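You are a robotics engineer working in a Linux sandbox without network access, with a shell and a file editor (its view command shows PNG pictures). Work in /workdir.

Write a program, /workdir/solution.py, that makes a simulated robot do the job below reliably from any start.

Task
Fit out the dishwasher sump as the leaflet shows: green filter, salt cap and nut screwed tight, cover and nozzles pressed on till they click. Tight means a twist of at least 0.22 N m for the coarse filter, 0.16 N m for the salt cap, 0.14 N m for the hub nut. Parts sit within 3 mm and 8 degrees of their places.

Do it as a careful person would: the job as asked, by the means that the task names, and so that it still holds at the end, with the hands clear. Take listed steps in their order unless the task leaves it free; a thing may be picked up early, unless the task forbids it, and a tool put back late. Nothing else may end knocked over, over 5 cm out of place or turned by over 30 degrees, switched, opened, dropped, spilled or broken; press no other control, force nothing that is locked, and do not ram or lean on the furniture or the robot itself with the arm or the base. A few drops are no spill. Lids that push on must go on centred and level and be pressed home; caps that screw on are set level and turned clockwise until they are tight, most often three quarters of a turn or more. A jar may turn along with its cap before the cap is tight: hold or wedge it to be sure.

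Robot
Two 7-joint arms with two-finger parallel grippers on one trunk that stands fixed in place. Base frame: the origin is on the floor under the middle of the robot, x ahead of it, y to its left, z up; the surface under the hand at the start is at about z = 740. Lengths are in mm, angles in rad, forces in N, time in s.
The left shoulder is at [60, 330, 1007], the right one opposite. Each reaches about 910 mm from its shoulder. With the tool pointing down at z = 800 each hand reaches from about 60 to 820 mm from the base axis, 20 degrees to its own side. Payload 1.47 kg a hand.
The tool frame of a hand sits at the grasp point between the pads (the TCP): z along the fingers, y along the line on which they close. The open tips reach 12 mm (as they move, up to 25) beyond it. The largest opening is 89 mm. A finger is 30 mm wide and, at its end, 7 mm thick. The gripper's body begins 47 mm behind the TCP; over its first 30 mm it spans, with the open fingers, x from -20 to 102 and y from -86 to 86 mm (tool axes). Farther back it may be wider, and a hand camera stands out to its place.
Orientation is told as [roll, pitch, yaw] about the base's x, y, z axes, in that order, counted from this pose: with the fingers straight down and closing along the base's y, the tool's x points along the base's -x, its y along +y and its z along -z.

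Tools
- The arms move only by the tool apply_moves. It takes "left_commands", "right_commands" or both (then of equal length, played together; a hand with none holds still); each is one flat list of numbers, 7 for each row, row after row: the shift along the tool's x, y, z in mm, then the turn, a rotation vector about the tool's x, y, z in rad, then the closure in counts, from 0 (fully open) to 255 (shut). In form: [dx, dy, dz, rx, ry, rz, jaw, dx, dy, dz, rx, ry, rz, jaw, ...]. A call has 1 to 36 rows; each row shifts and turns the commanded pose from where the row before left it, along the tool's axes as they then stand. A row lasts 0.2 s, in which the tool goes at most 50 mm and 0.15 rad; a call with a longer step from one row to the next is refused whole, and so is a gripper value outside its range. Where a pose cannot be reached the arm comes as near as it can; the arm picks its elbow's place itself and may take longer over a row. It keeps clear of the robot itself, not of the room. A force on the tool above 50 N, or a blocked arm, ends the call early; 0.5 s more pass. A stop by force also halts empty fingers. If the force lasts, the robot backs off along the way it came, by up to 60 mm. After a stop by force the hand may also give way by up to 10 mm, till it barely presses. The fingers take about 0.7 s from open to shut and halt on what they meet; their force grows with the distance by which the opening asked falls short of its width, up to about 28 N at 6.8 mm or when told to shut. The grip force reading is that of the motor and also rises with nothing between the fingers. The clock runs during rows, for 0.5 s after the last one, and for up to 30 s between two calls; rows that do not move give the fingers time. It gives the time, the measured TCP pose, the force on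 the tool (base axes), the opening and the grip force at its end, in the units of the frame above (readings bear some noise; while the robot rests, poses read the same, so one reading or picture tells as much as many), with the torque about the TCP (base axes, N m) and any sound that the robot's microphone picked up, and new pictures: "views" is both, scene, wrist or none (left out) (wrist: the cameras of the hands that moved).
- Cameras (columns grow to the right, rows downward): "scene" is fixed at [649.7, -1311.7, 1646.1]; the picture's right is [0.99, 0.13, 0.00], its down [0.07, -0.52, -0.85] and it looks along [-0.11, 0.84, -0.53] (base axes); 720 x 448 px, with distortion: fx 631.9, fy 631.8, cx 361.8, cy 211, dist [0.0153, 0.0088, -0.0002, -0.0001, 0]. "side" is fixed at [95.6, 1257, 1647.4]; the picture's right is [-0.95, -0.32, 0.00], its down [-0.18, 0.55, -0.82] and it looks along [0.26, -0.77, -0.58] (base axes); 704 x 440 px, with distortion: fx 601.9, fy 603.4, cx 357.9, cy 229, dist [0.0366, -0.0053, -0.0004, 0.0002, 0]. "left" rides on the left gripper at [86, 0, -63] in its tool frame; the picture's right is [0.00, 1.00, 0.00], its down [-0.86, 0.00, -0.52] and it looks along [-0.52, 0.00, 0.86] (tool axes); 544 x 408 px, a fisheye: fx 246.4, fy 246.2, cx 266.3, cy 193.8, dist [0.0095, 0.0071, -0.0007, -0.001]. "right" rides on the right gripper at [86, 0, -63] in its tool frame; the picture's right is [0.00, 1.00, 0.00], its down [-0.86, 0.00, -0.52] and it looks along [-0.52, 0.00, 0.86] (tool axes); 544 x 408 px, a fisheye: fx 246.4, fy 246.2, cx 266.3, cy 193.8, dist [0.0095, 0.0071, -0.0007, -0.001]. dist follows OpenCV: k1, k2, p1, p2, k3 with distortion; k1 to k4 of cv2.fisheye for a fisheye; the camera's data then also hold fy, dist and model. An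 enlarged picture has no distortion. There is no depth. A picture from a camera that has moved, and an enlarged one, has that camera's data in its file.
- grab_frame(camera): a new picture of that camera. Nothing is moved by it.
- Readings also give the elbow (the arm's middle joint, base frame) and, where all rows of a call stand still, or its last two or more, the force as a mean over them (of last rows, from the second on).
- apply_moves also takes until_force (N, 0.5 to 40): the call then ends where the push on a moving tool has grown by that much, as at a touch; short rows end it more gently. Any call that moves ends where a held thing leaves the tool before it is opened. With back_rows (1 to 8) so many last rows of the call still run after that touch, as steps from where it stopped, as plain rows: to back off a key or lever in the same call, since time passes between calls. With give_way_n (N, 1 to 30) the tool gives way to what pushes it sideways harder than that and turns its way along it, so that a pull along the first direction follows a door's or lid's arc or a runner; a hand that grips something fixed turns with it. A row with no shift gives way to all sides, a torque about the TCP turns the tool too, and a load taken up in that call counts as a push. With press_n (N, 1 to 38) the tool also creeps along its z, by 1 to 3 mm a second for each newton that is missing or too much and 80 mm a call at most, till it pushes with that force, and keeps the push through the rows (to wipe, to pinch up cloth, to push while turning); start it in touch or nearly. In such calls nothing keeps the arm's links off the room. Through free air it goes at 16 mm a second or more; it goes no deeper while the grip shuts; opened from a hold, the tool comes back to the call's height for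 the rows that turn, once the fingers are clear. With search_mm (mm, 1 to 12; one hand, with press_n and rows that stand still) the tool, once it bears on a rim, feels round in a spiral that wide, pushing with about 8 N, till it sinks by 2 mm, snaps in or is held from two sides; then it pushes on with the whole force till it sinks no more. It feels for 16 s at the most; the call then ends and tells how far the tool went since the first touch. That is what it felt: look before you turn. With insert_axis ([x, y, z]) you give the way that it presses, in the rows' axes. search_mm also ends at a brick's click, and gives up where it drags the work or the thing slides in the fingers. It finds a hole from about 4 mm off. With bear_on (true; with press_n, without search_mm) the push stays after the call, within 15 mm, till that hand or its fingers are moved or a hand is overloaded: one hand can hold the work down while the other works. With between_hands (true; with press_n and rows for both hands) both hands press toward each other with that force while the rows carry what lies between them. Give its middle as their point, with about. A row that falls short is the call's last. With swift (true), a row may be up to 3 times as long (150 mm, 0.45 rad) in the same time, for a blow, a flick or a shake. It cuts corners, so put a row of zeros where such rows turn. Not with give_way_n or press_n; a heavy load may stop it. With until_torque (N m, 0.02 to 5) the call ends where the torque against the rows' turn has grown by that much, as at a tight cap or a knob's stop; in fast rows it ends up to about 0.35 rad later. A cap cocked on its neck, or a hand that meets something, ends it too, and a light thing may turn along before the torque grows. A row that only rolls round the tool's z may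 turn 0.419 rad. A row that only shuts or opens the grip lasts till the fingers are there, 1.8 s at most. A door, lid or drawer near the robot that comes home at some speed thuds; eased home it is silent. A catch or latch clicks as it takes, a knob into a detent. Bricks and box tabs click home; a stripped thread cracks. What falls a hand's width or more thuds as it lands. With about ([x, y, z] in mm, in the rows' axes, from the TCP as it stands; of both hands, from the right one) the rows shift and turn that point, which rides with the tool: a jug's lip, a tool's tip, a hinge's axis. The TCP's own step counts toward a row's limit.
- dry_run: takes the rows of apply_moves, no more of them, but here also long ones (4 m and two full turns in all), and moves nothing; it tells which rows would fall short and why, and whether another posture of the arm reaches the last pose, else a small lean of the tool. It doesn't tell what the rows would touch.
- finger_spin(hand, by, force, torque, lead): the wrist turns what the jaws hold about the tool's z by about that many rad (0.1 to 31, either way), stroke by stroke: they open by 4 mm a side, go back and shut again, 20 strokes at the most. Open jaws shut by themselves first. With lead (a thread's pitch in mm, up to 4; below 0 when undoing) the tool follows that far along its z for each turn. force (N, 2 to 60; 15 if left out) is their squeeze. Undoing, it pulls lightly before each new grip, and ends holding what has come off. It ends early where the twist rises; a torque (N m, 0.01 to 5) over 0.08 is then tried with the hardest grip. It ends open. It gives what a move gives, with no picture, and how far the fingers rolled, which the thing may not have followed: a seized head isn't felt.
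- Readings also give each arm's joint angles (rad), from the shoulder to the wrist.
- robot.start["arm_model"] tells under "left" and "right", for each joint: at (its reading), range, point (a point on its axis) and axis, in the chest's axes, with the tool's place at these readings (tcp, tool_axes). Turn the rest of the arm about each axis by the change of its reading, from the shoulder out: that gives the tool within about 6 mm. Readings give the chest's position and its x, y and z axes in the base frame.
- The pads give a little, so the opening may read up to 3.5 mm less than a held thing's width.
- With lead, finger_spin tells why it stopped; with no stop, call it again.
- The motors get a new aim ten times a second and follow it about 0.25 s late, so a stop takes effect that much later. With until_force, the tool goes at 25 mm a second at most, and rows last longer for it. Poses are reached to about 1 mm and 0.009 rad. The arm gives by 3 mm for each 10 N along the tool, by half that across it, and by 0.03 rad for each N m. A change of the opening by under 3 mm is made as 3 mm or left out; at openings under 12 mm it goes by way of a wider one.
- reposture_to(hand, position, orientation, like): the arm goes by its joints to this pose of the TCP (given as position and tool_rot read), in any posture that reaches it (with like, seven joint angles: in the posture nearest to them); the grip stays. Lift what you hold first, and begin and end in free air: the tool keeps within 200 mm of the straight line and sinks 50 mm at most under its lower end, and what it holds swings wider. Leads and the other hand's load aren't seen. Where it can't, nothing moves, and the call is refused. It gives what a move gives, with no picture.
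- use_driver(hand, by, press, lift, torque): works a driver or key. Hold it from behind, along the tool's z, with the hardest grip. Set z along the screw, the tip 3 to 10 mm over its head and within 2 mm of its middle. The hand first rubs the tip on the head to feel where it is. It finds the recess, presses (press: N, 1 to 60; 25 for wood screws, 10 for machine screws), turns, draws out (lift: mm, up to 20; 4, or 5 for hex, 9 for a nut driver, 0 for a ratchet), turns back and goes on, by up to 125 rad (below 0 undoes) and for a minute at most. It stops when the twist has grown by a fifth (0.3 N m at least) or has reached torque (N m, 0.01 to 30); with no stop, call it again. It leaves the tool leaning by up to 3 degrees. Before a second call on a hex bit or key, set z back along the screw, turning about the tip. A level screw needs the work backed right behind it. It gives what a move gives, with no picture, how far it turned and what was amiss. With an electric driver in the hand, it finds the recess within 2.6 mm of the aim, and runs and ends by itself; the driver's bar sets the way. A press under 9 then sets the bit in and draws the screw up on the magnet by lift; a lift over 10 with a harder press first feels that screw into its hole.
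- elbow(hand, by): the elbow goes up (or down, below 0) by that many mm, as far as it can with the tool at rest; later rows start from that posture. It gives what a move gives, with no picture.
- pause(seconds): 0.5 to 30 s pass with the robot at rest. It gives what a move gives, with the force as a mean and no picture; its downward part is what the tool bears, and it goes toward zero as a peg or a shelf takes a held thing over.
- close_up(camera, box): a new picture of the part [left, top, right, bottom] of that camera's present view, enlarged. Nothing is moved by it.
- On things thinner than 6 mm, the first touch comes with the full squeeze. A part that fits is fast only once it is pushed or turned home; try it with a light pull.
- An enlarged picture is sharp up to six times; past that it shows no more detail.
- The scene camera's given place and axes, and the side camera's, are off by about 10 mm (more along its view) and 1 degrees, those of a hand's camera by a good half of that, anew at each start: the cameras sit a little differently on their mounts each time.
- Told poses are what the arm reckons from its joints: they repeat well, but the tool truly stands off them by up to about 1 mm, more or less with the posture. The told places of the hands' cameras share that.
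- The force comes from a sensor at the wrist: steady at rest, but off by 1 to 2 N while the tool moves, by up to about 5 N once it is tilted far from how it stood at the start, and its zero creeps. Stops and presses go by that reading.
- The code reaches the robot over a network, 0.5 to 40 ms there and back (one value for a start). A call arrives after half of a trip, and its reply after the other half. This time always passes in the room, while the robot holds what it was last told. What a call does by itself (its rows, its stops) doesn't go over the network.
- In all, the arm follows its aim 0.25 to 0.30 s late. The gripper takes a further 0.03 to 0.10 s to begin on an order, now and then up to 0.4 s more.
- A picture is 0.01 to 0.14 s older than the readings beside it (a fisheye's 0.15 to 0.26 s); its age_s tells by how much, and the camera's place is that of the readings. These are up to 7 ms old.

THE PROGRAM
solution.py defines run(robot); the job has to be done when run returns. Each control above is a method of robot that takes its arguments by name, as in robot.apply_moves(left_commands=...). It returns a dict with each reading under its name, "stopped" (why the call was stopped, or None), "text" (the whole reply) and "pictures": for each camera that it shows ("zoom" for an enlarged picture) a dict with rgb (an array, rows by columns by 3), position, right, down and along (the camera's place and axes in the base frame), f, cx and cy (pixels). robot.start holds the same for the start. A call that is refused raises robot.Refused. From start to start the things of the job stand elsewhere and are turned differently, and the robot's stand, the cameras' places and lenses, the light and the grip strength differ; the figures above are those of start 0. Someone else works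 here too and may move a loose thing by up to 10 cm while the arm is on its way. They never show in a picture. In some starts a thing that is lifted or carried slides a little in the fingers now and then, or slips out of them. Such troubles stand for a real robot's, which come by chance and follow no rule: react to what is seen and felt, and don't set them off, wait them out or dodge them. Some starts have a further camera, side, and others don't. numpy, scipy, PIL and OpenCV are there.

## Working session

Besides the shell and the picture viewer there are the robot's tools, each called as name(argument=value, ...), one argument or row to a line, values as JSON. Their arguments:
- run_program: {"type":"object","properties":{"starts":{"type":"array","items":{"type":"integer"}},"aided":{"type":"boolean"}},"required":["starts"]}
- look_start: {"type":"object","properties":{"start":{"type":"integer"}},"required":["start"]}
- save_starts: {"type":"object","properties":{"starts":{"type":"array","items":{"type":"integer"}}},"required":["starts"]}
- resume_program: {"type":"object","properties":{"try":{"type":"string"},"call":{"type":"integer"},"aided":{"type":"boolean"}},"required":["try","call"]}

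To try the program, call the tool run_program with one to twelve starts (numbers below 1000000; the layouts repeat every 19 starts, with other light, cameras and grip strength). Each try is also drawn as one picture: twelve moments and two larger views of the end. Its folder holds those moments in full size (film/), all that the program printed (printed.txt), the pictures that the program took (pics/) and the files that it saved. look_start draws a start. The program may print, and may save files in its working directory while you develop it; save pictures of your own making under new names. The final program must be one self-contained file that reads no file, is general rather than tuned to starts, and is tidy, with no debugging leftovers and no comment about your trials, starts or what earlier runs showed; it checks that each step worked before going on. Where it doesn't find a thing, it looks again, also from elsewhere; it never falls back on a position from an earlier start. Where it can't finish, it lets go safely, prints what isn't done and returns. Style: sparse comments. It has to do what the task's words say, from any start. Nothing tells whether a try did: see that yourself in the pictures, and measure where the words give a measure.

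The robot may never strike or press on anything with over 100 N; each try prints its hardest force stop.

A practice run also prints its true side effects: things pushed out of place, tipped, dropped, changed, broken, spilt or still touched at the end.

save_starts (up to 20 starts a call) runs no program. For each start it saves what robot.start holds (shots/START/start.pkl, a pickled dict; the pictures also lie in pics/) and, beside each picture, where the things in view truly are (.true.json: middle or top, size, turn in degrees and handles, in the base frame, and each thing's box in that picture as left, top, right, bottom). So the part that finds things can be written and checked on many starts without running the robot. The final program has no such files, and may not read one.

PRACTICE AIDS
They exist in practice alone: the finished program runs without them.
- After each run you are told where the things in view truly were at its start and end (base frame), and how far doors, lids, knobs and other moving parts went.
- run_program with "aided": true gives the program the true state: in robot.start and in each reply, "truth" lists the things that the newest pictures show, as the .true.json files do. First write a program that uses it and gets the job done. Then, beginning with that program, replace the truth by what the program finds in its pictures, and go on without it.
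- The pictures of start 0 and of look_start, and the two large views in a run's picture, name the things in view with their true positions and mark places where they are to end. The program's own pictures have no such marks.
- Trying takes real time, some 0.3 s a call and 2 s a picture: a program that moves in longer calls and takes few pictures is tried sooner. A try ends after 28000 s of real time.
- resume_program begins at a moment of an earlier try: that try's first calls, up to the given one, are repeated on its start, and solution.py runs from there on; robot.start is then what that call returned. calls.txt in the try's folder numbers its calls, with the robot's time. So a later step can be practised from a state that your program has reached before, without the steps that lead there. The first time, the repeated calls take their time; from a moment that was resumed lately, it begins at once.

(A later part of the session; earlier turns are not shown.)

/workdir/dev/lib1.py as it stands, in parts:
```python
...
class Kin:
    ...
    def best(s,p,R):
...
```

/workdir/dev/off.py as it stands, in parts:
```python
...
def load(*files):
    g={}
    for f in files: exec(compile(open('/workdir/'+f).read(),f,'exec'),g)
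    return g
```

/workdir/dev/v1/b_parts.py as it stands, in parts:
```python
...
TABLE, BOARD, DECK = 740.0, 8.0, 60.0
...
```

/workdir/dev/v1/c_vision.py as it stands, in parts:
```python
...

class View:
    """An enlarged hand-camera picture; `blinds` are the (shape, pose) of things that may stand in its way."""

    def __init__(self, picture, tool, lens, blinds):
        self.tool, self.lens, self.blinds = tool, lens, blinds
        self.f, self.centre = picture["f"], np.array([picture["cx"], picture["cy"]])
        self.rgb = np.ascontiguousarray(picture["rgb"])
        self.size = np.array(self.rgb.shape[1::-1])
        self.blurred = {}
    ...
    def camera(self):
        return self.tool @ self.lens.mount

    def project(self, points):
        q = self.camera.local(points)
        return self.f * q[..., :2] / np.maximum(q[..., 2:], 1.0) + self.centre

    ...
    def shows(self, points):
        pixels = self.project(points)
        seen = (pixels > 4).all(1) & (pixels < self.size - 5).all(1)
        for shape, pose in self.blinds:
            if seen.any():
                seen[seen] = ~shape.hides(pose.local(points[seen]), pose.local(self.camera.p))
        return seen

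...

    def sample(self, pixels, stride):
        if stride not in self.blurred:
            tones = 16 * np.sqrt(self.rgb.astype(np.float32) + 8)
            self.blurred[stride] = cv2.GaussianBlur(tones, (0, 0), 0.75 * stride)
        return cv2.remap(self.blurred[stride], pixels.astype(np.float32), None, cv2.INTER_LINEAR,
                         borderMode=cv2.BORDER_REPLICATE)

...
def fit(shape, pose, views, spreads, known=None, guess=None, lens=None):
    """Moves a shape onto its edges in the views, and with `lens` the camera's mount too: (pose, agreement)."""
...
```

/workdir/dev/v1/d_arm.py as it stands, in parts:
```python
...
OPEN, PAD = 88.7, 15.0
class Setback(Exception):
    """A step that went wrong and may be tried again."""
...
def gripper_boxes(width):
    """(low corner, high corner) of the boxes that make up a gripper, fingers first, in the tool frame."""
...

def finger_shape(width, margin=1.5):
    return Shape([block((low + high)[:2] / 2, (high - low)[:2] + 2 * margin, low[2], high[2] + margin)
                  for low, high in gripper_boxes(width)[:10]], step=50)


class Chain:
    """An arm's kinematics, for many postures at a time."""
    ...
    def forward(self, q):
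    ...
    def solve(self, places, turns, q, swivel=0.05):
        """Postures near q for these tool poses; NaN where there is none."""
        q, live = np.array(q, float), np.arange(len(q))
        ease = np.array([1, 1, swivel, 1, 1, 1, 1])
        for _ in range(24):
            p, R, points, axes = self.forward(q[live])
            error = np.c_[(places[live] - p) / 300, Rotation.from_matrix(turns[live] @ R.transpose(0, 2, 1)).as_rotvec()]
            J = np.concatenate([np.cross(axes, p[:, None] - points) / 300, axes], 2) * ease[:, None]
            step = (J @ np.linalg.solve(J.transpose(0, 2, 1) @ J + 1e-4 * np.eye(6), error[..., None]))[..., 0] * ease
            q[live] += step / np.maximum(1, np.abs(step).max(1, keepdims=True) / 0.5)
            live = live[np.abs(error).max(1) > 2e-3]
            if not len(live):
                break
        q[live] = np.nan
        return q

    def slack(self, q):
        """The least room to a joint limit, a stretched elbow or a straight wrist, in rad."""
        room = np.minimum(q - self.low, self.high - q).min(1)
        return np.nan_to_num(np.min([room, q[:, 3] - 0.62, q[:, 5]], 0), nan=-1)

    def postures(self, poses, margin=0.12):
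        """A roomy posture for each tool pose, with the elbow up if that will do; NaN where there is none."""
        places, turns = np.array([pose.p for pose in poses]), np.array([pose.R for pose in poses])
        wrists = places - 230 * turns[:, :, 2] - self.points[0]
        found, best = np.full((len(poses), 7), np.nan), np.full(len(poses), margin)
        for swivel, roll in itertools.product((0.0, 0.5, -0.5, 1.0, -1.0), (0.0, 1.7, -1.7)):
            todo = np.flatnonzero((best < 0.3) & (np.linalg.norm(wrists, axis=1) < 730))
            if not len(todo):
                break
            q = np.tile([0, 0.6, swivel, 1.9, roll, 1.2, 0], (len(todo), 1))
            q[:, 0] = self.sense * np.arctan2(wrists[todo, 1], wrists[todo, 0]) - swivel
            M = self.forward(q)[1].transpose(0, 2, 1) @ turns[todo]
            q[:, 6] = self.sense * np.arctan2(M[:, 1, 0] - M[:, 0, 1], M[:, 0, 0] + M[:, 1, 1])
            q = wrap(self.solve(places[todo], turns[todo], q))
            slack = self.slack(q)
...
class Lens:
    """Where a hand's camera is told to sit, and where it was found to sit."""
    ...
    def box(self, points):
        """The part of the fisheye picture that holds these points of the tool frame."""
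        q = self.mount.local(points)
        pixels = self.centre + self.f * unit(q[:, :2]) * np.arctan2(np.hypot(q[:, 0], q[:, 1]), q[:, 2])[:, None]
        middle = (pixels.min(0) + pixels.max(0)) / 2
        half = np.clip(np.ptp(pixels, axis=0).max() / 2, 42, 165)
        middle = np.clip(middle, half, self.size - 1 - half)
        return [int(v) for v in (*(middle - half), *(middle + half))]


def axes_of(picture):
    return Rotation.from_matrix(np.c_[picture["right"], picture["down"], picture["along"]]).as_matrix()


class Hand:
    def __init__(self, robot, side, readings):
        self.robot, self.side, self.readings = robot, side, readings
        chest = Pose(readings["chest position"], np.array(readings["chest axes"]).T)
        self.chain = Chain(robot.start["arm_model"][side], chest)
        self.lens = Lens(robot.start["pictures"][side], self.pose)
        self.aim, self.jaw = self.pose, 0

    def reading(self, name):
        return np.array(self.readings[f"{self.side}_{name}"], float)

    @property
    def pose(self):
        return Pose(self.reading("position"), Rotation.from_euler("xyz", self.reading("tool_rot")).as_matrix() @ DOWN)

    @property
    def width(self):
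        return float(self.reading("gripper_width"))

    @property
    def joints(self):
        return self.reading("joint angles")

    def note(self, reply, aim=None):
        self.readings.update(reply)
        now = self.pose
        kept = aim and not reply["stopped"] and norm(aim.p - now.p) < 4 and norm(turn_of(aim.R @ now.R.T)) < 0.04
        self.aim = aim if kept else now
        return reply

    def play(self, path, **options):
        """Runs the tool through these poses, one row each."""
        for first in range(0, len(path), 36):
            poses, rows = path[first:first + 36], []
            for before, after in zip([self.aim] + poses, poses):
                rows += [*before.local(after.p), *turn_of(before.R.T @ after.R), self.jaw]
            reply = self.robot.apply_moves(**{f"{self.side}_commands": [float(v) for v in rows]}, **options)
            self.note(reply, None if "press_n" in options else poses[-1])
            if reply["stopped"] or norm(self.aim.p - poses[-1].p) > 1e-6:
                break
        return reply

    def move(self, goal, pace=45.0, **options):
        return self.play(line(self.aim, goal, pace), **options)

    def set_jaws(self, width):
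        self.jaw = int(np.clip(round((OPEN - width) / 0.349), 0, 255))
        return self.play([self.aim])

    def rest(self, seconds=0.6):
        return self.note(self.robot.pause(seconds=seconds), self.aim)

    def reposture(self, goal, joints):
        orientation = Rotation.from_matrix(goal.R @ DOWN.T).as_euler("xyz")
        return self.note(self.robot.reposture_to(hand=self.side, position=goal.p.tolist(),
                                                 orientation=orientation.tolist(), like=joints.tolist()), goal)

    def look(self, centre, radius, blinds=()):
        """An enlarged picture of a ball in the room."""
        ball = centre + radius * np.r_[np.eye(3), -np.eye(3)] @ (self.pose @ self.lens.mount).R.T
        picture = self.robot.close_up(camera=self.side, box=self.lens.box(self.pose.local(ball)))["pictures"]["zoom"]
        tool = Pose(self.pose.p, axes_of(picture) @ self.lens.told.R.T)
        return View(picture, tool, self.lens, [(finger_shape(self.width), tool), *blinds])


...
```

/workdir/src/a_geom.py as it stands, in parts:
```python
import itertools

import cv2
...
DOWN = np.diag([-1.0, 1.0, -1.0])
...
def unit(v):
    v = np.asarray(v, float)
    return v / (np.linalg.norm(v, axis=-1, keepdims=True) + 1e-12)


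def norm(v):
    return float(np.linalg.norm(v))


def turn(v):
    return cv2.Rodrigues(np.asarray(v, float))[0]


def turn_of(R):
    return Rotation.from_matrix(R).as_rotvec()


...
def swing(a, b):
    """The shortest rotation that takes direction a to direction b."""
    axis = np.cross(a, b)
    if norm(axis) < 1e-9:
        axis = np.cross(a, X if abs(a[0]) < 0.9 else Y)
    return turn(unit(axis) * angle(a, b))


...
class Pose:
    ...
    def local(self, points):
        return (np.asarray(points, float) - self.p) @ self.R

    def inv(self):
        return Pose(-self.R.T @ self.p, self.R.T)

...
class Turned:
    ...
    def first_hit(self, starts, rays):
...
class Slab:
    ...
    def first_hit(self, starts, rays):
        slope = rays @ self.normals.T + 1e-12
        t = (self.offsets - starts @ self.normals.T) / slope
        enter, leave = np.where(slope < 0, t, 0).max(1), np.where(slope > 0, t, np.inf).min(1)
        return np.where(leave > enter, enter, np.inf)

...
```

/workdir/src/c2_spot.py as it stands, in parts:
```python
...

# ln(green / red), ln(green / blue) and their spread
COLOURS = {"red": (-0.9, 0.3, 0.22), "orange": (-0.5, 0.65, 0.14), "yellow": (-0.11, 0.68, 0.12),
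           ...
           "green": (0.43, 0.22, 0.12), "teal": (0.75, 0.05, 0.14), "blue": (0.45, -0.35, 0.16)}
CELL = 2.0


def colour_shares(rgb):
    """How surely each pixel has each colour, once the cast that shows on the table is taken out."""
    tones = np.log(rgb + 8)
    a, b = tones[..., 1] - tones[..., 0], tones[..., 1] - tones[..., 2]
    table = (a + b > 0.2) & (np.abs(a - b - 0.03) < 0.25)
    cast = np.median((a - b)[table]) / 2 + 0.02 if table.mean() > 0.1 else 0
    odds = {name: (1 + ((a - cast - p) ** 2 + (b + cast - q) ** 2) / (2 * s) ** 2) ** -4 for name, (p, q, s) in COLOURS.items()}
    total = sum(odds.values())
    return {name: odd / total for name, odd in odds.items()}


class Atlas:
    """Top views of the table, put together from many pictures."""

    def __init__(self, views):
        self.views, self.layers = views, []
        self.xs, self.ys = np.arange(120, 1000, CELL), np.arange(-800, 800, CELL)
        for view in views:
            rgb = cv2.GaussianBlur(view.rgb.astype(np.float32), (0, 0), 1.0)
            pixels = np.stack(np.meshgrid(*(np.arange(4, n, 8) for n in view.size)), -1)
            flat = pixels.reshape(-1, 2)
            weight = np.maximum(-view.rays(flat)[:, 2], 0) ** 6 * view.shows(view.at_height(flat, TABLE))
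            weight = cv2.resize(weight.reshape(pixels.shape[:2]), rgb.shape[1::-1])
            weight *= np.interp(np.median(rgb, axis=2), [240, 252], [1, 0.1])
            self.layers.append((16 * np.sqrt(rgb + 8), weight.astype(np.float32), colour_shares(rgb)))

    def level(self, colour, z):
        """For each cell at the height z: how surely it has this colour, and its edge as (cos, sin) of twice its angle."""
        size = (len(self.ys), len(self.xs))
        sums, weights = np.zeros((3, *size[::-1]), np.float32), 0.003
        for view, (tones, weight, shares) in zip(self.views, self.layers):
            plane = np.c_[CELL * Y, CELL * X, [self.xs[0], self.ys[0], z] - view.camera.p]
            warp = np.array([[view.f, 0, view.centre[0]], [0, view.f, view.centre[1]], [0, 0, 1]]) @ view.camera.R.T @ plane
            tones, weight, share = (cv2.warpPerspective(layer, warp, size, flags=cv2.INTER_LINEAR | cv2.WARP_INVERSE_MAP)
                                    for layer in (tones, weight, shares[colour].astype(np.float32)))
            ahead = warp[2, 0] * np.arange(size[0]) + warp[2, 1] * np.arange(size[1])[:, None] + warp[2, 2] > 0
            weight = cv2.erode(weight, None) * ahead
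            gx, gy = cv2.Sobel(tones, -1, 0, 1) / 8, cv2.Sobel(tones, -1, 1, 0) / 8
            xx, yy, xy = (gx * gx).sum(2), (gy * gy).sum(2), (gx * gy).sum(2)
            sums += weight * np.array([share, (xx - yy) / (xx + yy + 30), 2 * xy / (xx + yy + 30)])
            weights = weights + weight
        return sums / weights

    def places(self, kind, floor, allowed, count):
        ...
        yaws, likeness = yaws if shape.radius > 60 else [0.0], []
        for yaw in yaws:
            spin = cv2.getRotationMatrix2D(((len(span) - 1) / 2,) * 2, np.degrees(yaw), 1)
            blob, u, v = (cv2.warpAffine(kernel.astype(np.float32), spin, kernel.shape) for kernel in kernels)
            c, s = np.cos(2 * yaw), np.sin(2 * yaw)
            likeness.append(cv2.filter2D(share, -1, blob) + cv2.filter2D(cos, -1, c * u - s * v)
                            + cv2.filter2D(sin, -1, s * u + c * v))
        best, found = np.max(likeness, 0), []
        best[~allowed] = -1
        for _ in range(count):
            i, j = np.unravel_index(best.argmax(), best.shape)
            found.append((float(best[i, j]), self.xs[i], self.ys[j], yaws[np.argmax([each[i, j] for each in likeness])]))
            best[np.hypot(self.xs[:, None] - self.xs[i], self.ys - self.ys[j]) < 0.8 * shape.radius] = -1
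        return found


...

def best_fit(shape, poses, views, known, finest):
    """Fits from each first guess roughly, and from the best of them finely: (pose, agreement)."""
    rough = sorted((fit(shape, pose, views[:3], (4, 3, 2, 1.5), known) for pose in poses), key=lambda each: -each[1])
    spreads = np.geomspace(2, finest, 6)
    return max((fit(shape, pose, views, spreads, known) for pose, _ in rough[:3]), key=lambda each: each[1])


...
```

```bash
cd /workdir; python3 - <<'E'
s=open('src/c2_spot.py').read()
a=s.index('def best_fit('); s=s[:a]
a=s.index('# ln(green / red)'); b=s.index('class Atlas')
colours=s[a:b]; s=s[:a]+'CELL = 2.0\n\n\n'+s[b:]
s=s.replace('''weight.astype(np.float32), colour_shares(rgb)))
''','''weight.astype(np.float32), view.shares))
        self.table = self.outline_table()

    def outline_table(self):
        mint = ndimage.binary_opening(self.level("mint", TABLE)[0] > 0.5, iterations=8)
        table = np.zeros(mint.shape, np.uint8)
        if mint.any():
            cv2.fillConvexPoly(table, cv2.boxPoints(cv2.minAreaRect(np.argwhere(mint)[:, ::-1].copy())).astype(np.int32), 1)
        return table > 0
''')
s=s.replace("shares[colour].astype(np.float32)","shares[colour]")
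s=s.replace("        best[~allowed] = -1\n","        best[~(allowed & (ndimage.binary_erosion(self.table, iterations=25) if kind in FIXTURES else self.table))] = -1\n")
s+='''def best_fit(kind, poses, views, known, finest):
    """Fits from each first guess roughly, and from the best of them finely: (pose, score)."""
    def scored(pose, views, spreads):
        pose, agreement = fit(kind.shape, pose, views, spreads, known)
        return pose, agreement + (np.mean([view.overlap(kind, pose) for view in views]) if kind in STEPS else 0)

    rough = sorted((scored(pose, views[:2], (4, 3, 2, 1.5)) for pose in poses), key=lambda each: -each[1])
    return max((scored(pose, views, np.geomspace(2, finest, 7)) for pose, _ in rough[:3]), key=lambda each: each[1])


def facing(views, point, count):
    """The views that show the point from most nearly above."""
    views = [view for view in views if view.shows(point[None])[0]]
    return sorted(views, key=lambda view: unit(point - view.camera.p)[2])[:count]
'''
open('src/c2_spot.py','w').write(s)

colours=colours.replace('CELL = 2.0\n','').replace("    tones = np.log(rgb + 8)","    tones = np.log(cv2.GaussianBlur(rgb.astype(np.float32), (0, 0), 1.0) + 8)")
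colours=colours.replace("cast = np.median((a - b)[table]) / 2 + 0.02 if","cast = float(np.median((a - b)[table])) / 2 + 0.02 if")
s=open('src/c_vision.py').read()
s=s.replace("class View:",colours+"class View:")
s=s.replace('''    def project(self, points):''','''    @functools.cached_property
    def shares(self):
        return colour_shares(self.rgb)

    def project(self, points):''')
s=s.replace('''    def sample(self, pixels, stride):''','''    def overlap(self, kind, pose):
        """How well the kind's outline covers the pixels of its colour round about, from 0 to 1."""
        centre, eye = pose(kind.shape.centre), self.camera.p
        span = np.linspace(-1, 1, 22) * (kind.shape.radius + 4)
        points = centre + np.array(list(itertools.product(span, span, [0]))) @ swing(Z, centre - eye).T
        points = points[self.shows(points)]
        if len(points) < 30:
            return 0.0
        inside = np.isfinite(kind.shape.first_hit(pose.local(eye), unit(points - eye) @ pose.R))
        share = self.shares[kind.colour][tuple(np.rint(self.project(points)).astype(int).T[::-1])]
        return float((share * inside).sum() / (np.maximum(share, inside).sum() + 1))

    def sample(self, pixels, stride):''')
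open('src/c_vision.py','w').write(s)
s=open('src/a_geom.py').read()
s=s.replace("import itertools\n","import collections\nimport functools\nimport itertools\n")
open('src/a_geom.py','w').write(s)

s=open('src/d_arm.py').read()
s=s.replace('''def finger_shape(''','''@functools.lru_cache(None)
def gripper_points(width):
    """Points over the faces of a gripper: a fine net on its fingers, and a coarse one on the rest."""
    def net(boxes, step):
        points = []
        for low, high in boxes:
            grid = np.stack(np.meshgrid(*(np.linspace(a, b, int((b - a) / step) + 2) for a, b in zip(low, high))), -1)
            points.append(grid[((grid == low) | (grid == high)).any(-1)])
        return np.concatenate(points)

    boxes = gripper_boxes(width)
    return net(boxes[:4], 3), net(boxes[4:], 10)


def tool_down(yaw, lean=0.0):
    return turn(yaw * Z) @ turn(lean * Y) @ DOWN


def finger_shape(''')
s=s.replace('''        q, live = np.array(q, float), np.arange(len(q))
        ease = np.array([1, 1, swivel, 1, 1, 1, 1])
        for _ in range(24):
''','''        q, live = np.array(q, float), np.flatnonzero(~np.isnan(q).any(1))
        ease = np.array([1, 1, swivel, 1, 1, 1, 1])
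        for _ in range(24):
            if not len(live):
                break
''')
s=s.replace('''            live = live[np.abs(error).max(1) > 2e-3]
            if not len(live):
                break
        q[live] = np.nan
        return q
''','''            live = live[np.abs(error).max(1) > 2e-3]
        q[live] = np.nan
        return q

    def near(self, poses, q):
        places, turns = np.array([pose.p for pose in poses]), np.array([pose.R for pose in poses])
        return self.solve(places, turns, np.broadcast_to(q, (len(poses), 7)))

    def stops(self, start, goal, depth=3):
        """Postures by way of which the joints go to the goal while the tool keeps near a straight line."""
        places, turns = self.forward(np.linspace(start, goal, 9))[:2]
        straight = np.linspace(places[0], places[-1], 9)
        if depth and (np.linalg.norm(places - straight, axis=1).max() > 70 or (straight - places)[:, 2].max() > 20):
            middle = self.near([Pose(straight[4], turns[4])], (start + goal) / 2)
            if self.slack(middle)[0] > 0.05:
                return self.stops(start, middle[0], depth - 1) + self.stops(middle[0], goal, depth - 1)
        return [goal]

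    def limbs(self, q):
        """Points along the middle of the arm, from the elbow to the gripper."""
        places, turns, points, _ = self.forward(q)
        forearm = np.linspace(points[:, 3], points[:, 5], 6, axis=1)
        return np.concatenate([forearm, np.stack([points[:, 6] - 90 * turns[:, :, 2], points[:, 6],
                                                  places - 80 * turns[:, :, 2]], 1)], 1)
''')
a=s.index('class Hand:'); s=s[:a]+'''class Hand:
    def __init__(self, robot, side, readings):
        self.robot, self.side, self.readings = robot, side, readings
        chest = Pose(readings["chest position"], np.array(readings["chest axes"]).T)
        self.chain = Chain(robot.start["arm_model"][side], chest)
        self.shoulder = self.chain.points[0]
        self.outward = np.sign(self.shoulder[1])
        self.lens = Lens(robot.start["pictures"][side], self.pose)
        self.aim, self.jaw, self.level = self.pose, 0, TABLE
        self.load, self.hold, self.heard = None, None, []

    def reading(self, name):
        return np.array(self.readings[f"{self.side}_{name}"], float)

    @property
    def pose(self):
        return Pose(self.reading("position"), Rotation.from_euler("xyz", self.reading("tool_rot")).as_matrix() @ DOWN)

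    @property
    def width(self):
        return float(self.reading("gripper_width"))

    @property
    def joints(self):
        return self.reading("joint angles")

    @property
    def force(self):
        return self.reading("ft_force")

    @property
    def carried(self):
        return self.pose @ self.hold.tool.inv()

    def postures(self, poses):
        """Postures for these tool poses, near the present one where that leaves room."""
        near = self.chain.near(poses, self.joints)
        poor = np.flatnonzero((self.chain.slack(near) < 0.35) | (np.nan_to_num(np.abs(near - self.joints)).max(1) > 1.0))
        if len(poor):
            near[poor] = self.chain.postures([poses[k] for k in poor])
        return near

    def call(self, control, aim, **arguments):
        try:
            reply = getattr(self.robot, control)(**arguments)
        except self.robot.Refused as refusal:
            raise Setback(f"the robot refused a move ({refusal})")
        self.readings.update(reply)
        self.heard += [text for text in reply["text"].splitlines() if text.startswith("heard")]
        now = self.pose
        kept = aim and not reply["stopped"] and norm(aim.p - now.p) < 2.5 and norm(turn_of(aim.R @ now.R.T)) < 0.03
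        self.aim = aim if kept else now
        if self.load and abs(self.width - self.hold.width) > 2.5:
            self.load.lost = True
            raise Setback(f"the {self.load.kind.name} slipped from the fingers")
        return reply["stopped"]

    def play(self, path, **options):
        """Runs the tool through these poses, one row each, and tells why it stopped early, if it did."""
        for first in range(0, len(path), 36):
            poses, rows = path[first:first + 36], []
            for before, after in zip([self.aim] + poses, poses):
                rows += [*before.local(after.p), *turn_of(before.R.T @ after.R), self.jaw]
            options[f"{self.side}_commands"] = [float(v) for v in rows]
            stopped = self.call("apply_moves", None if "press_n" in options else poses[-1], **options)
            if stopped or self.aim is not poses[-1]:
                return stopped

    def move(self, goal, pace=45.0, **options):
        return self.play(line(self.aim, goal, pace), **options)

    def go(self, *poses, pace=45.0):
        """Moves through free air, and makes sure that it got there."""
        path = [step for start, goal in zip((self.aim,) + poses, poses) for step in line(start, goal, pace)]
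        if self.play(path):
            raise Setback(f"the {self.side} hand was stopped on its way")
        if norm(self.pose.p - poses[-1].p) > 2.5:
            self.move(poses[-1], pace)
        if norm(self.pose.p - poses[-1].p) > 8:
            raise Setback(f"the {self.side} hand fell short of its goal")

    def steer(self, goal, drop):
        """One short step down that also takes out half of the sideways error."""
        error = (goal.p - self.pose.p) * [1, 1, 0]
        aim = self.aim + (0.5 * error * (np.abs(error) > 0.15) - drop * Z)
        self.play([aim])
        self.aim = aim

    def press(self, force, rows=5, shift=0 * Z, **options):
        """Pushes straight down with this reading of the force, while the rows shift the tool."""
        return self.play([self.aim + shift * (k + 1) / rows for k in range(rows)], press_n=float(np.clip(force, 1, 38)),
                         insert_axis=(-self.aim.R[2]).tolist(), **options)

    def ease_off(self, bare):
        """Rises till the tool barely presses; `bare` is the upward force read in free air."""
        for _ in range(6):
            if self.force[2] - bare < 2:
                break
            self.move(self.aim + max(1.0, 0.2 * (self.force[2] - bare)) * Z)
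        self.aim = self.pose

    def set_jaws(self, width):
        jaw = int(np.clip(round((OPEN - width) / 0.349), 0, 255))
        if jaw != self.jaw:
            self.jaw = jaw
            self.play([self.aim])

    def rest(self, seconds=0.6):
        self.call("pause", self.aim, seconds=seconds)

    def glide(self, goal, joints):
        stops = self.chain.stops(self.joints, joints)
        poses = [Pose(p, R) for p, R in zip(*self.chain.forward(np.array(stops))[:2])][:-1] + [goal]
        for pose, like in zip(poses, stops):
            orientation = Rotation.from_matrix(pose.R @ DOWN.T).as_euler("xyz")
            if self.call("reposture_to", pose, hand=self.side, position=pose.p.tolist(),
                         orientation=orientation.tolist(), like=like.tolist()):
                raise Setback(f"the {self.side} arm was stopped on its way")

    def look(self, centre, radius, blinds=()):
        """An enlarged picture of a ball in the room."""
        ball = centre + radius * np.r_[np.eye(3), -np.eye(3)] @ swing(Z, centre - self.pose(self.lens.mount.p)).T
        picture = self.robot.close_up(camera=self.side, box=self.lens.box(self.pose.local(ball)))["pictures"]["zoom"]
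        tool = Pose(self.pose.p, axes_of(picture) @ self.lens.told.R.T)
        return View(picture, tool, self.lens, [(finger_shape(self.width), tool), *blinds])


def line(start, goal, pace):
    twist = turn_of(start.R.T @ goal.R)
    n = max(1, int(np.ceil(max(norm(goal.p - start.p) / pace, norm(twist) / 0.14))))
    return [Pose(start.p + (goal.p - start.p) * k / n, start.R @ turn(twist * k / n)) for k in range(1, n)] + [goal]
'''
s=s.replace('''        half = np.clip(np.ptp(pixels, axis=0).max() / 2, 42, 165)''','''        half = np.clip(np.ptp(pixels, axis=0).max() / 2, 42, 140)''')
open('src/d_arm.py','w').write(s)
E
grep -n "stopped" runs/009_start0/printed.txt | head -3; grep -n "stop\|ended\|felt" runs/009_start0/printed.txt runs/01[0-6]_start0/printed.txt | cut -d'|' -f2 | cut -c1-200 | sort | uniq -c | sort -rn | head -12
```

```text
12:   down t 47.6 p [474.1  17.8 837.6] F [-0.1  0.2  0.3] T [-0.04  0.    0.  ] w 12.4 | stopped in row 5 (left hand): the force on the tool changed by as much as was asked; the commanded pose now lies on the row's line, as far along as the tool got
21:   down t 81.7 p [472.9  75.1 848.2] F [-0.1  0.7  0.5] T [ 0.    0.01 -0.01] w 11.6 | stopped in row 6 (left hand): the force on the tool changed by as much as was asked; the commanded pose now lies on the row's line, as far along as the tool got
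30:   down t 113.2 p [472.3  73.7 839.4] F [-0.3  0.7 -0.1] T [-0.03 -0.01  0.  ] w 46.8 | stopped in row 6 (left hand): the force on the tool changed by as much as was asked; the commanded pose now lies on the row's line, as far along as the tool got
      3  stopped in row 7 (right hand): the force on the tool changed by as much as was asked; the commanded pose now lies on the row's line, as far along as the tool got
      3  stopped in row 6 (right hand): the force on the tool changed by as much as was asked; the commanded pose now lies on the row's line, as far along as the tool got
      3  stopped in row 6 (left hand): the force on the tool changed by as much as was asked; the commanded pose now lies on the row's line, as far along as the tool got
      2  stopped in row 6 (left hand): the torque grew by the amount asked; the commanded pose is now the measured one
      2  stopped in row 5 (left hand): the force on the tool changed by as much as was asked; the commanded pose now lies on the row's line, as far along as the tool got
      1  stopped in row 7 (left hand): the torque grew by the amount asked; the commanded pose is now the measured one
      1  stopped in row 3 (right hand): the torque grew by the amount asked; the commanded pose is now the measured one
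      1  stopped in row 3 (left hand): the force on the tool changed by as much as was asked; the commanded pose now lies on the row's line, as far along as the tool got
      1  stopped in row 17 (left hand): the force on the tool changed by as much as was asked; the commanded pose now lies on the row's line, as far along as the tool got
```

```bash
cd /workdir && ls && ls src dev dev/v1 && cat build.sh py && wc -l src/*
```

```text
__pycache__
build.sh
dev
pics
py
runs
shots
solution.py
src
start0
dev:
a_geom_old.py
fix0.pkl
g_parts.py
g_sump.py
geo.py
lib0.py
lib1.py
mont.py
off.py
sv.py
svcal.pkl
v1
x1.py
x2.py
x3.py
x4.py
x_lib.py
x_res.py

dev/v1:
a_geom.py
b_parts.py
c_vision.py
d_arm.py

src:
a_geom.py
b_parts.py
c2_spot.py
c_vision.py
d_arm.py
#!/bin/sh
# usage: build.sh files...  -> solution.py
cd /workdir && cat "$@" > solution.py && python3 -m py_compile solution.py && wc -l solution.py
#!/bin/bash
PYTHONPATH=$PYTHONPATH:/workdir/dev:/workdir OMP_NUM_THREADS=1 OPENBLAS_NUM_THREADS=1 exec python3 "$@"
  217 src/a_geom.py
   86 src/b_parts.py
  115 src/c2_spot.py
  149 src/c_vision.py
  290 src/d_arm.py
  857 total
```

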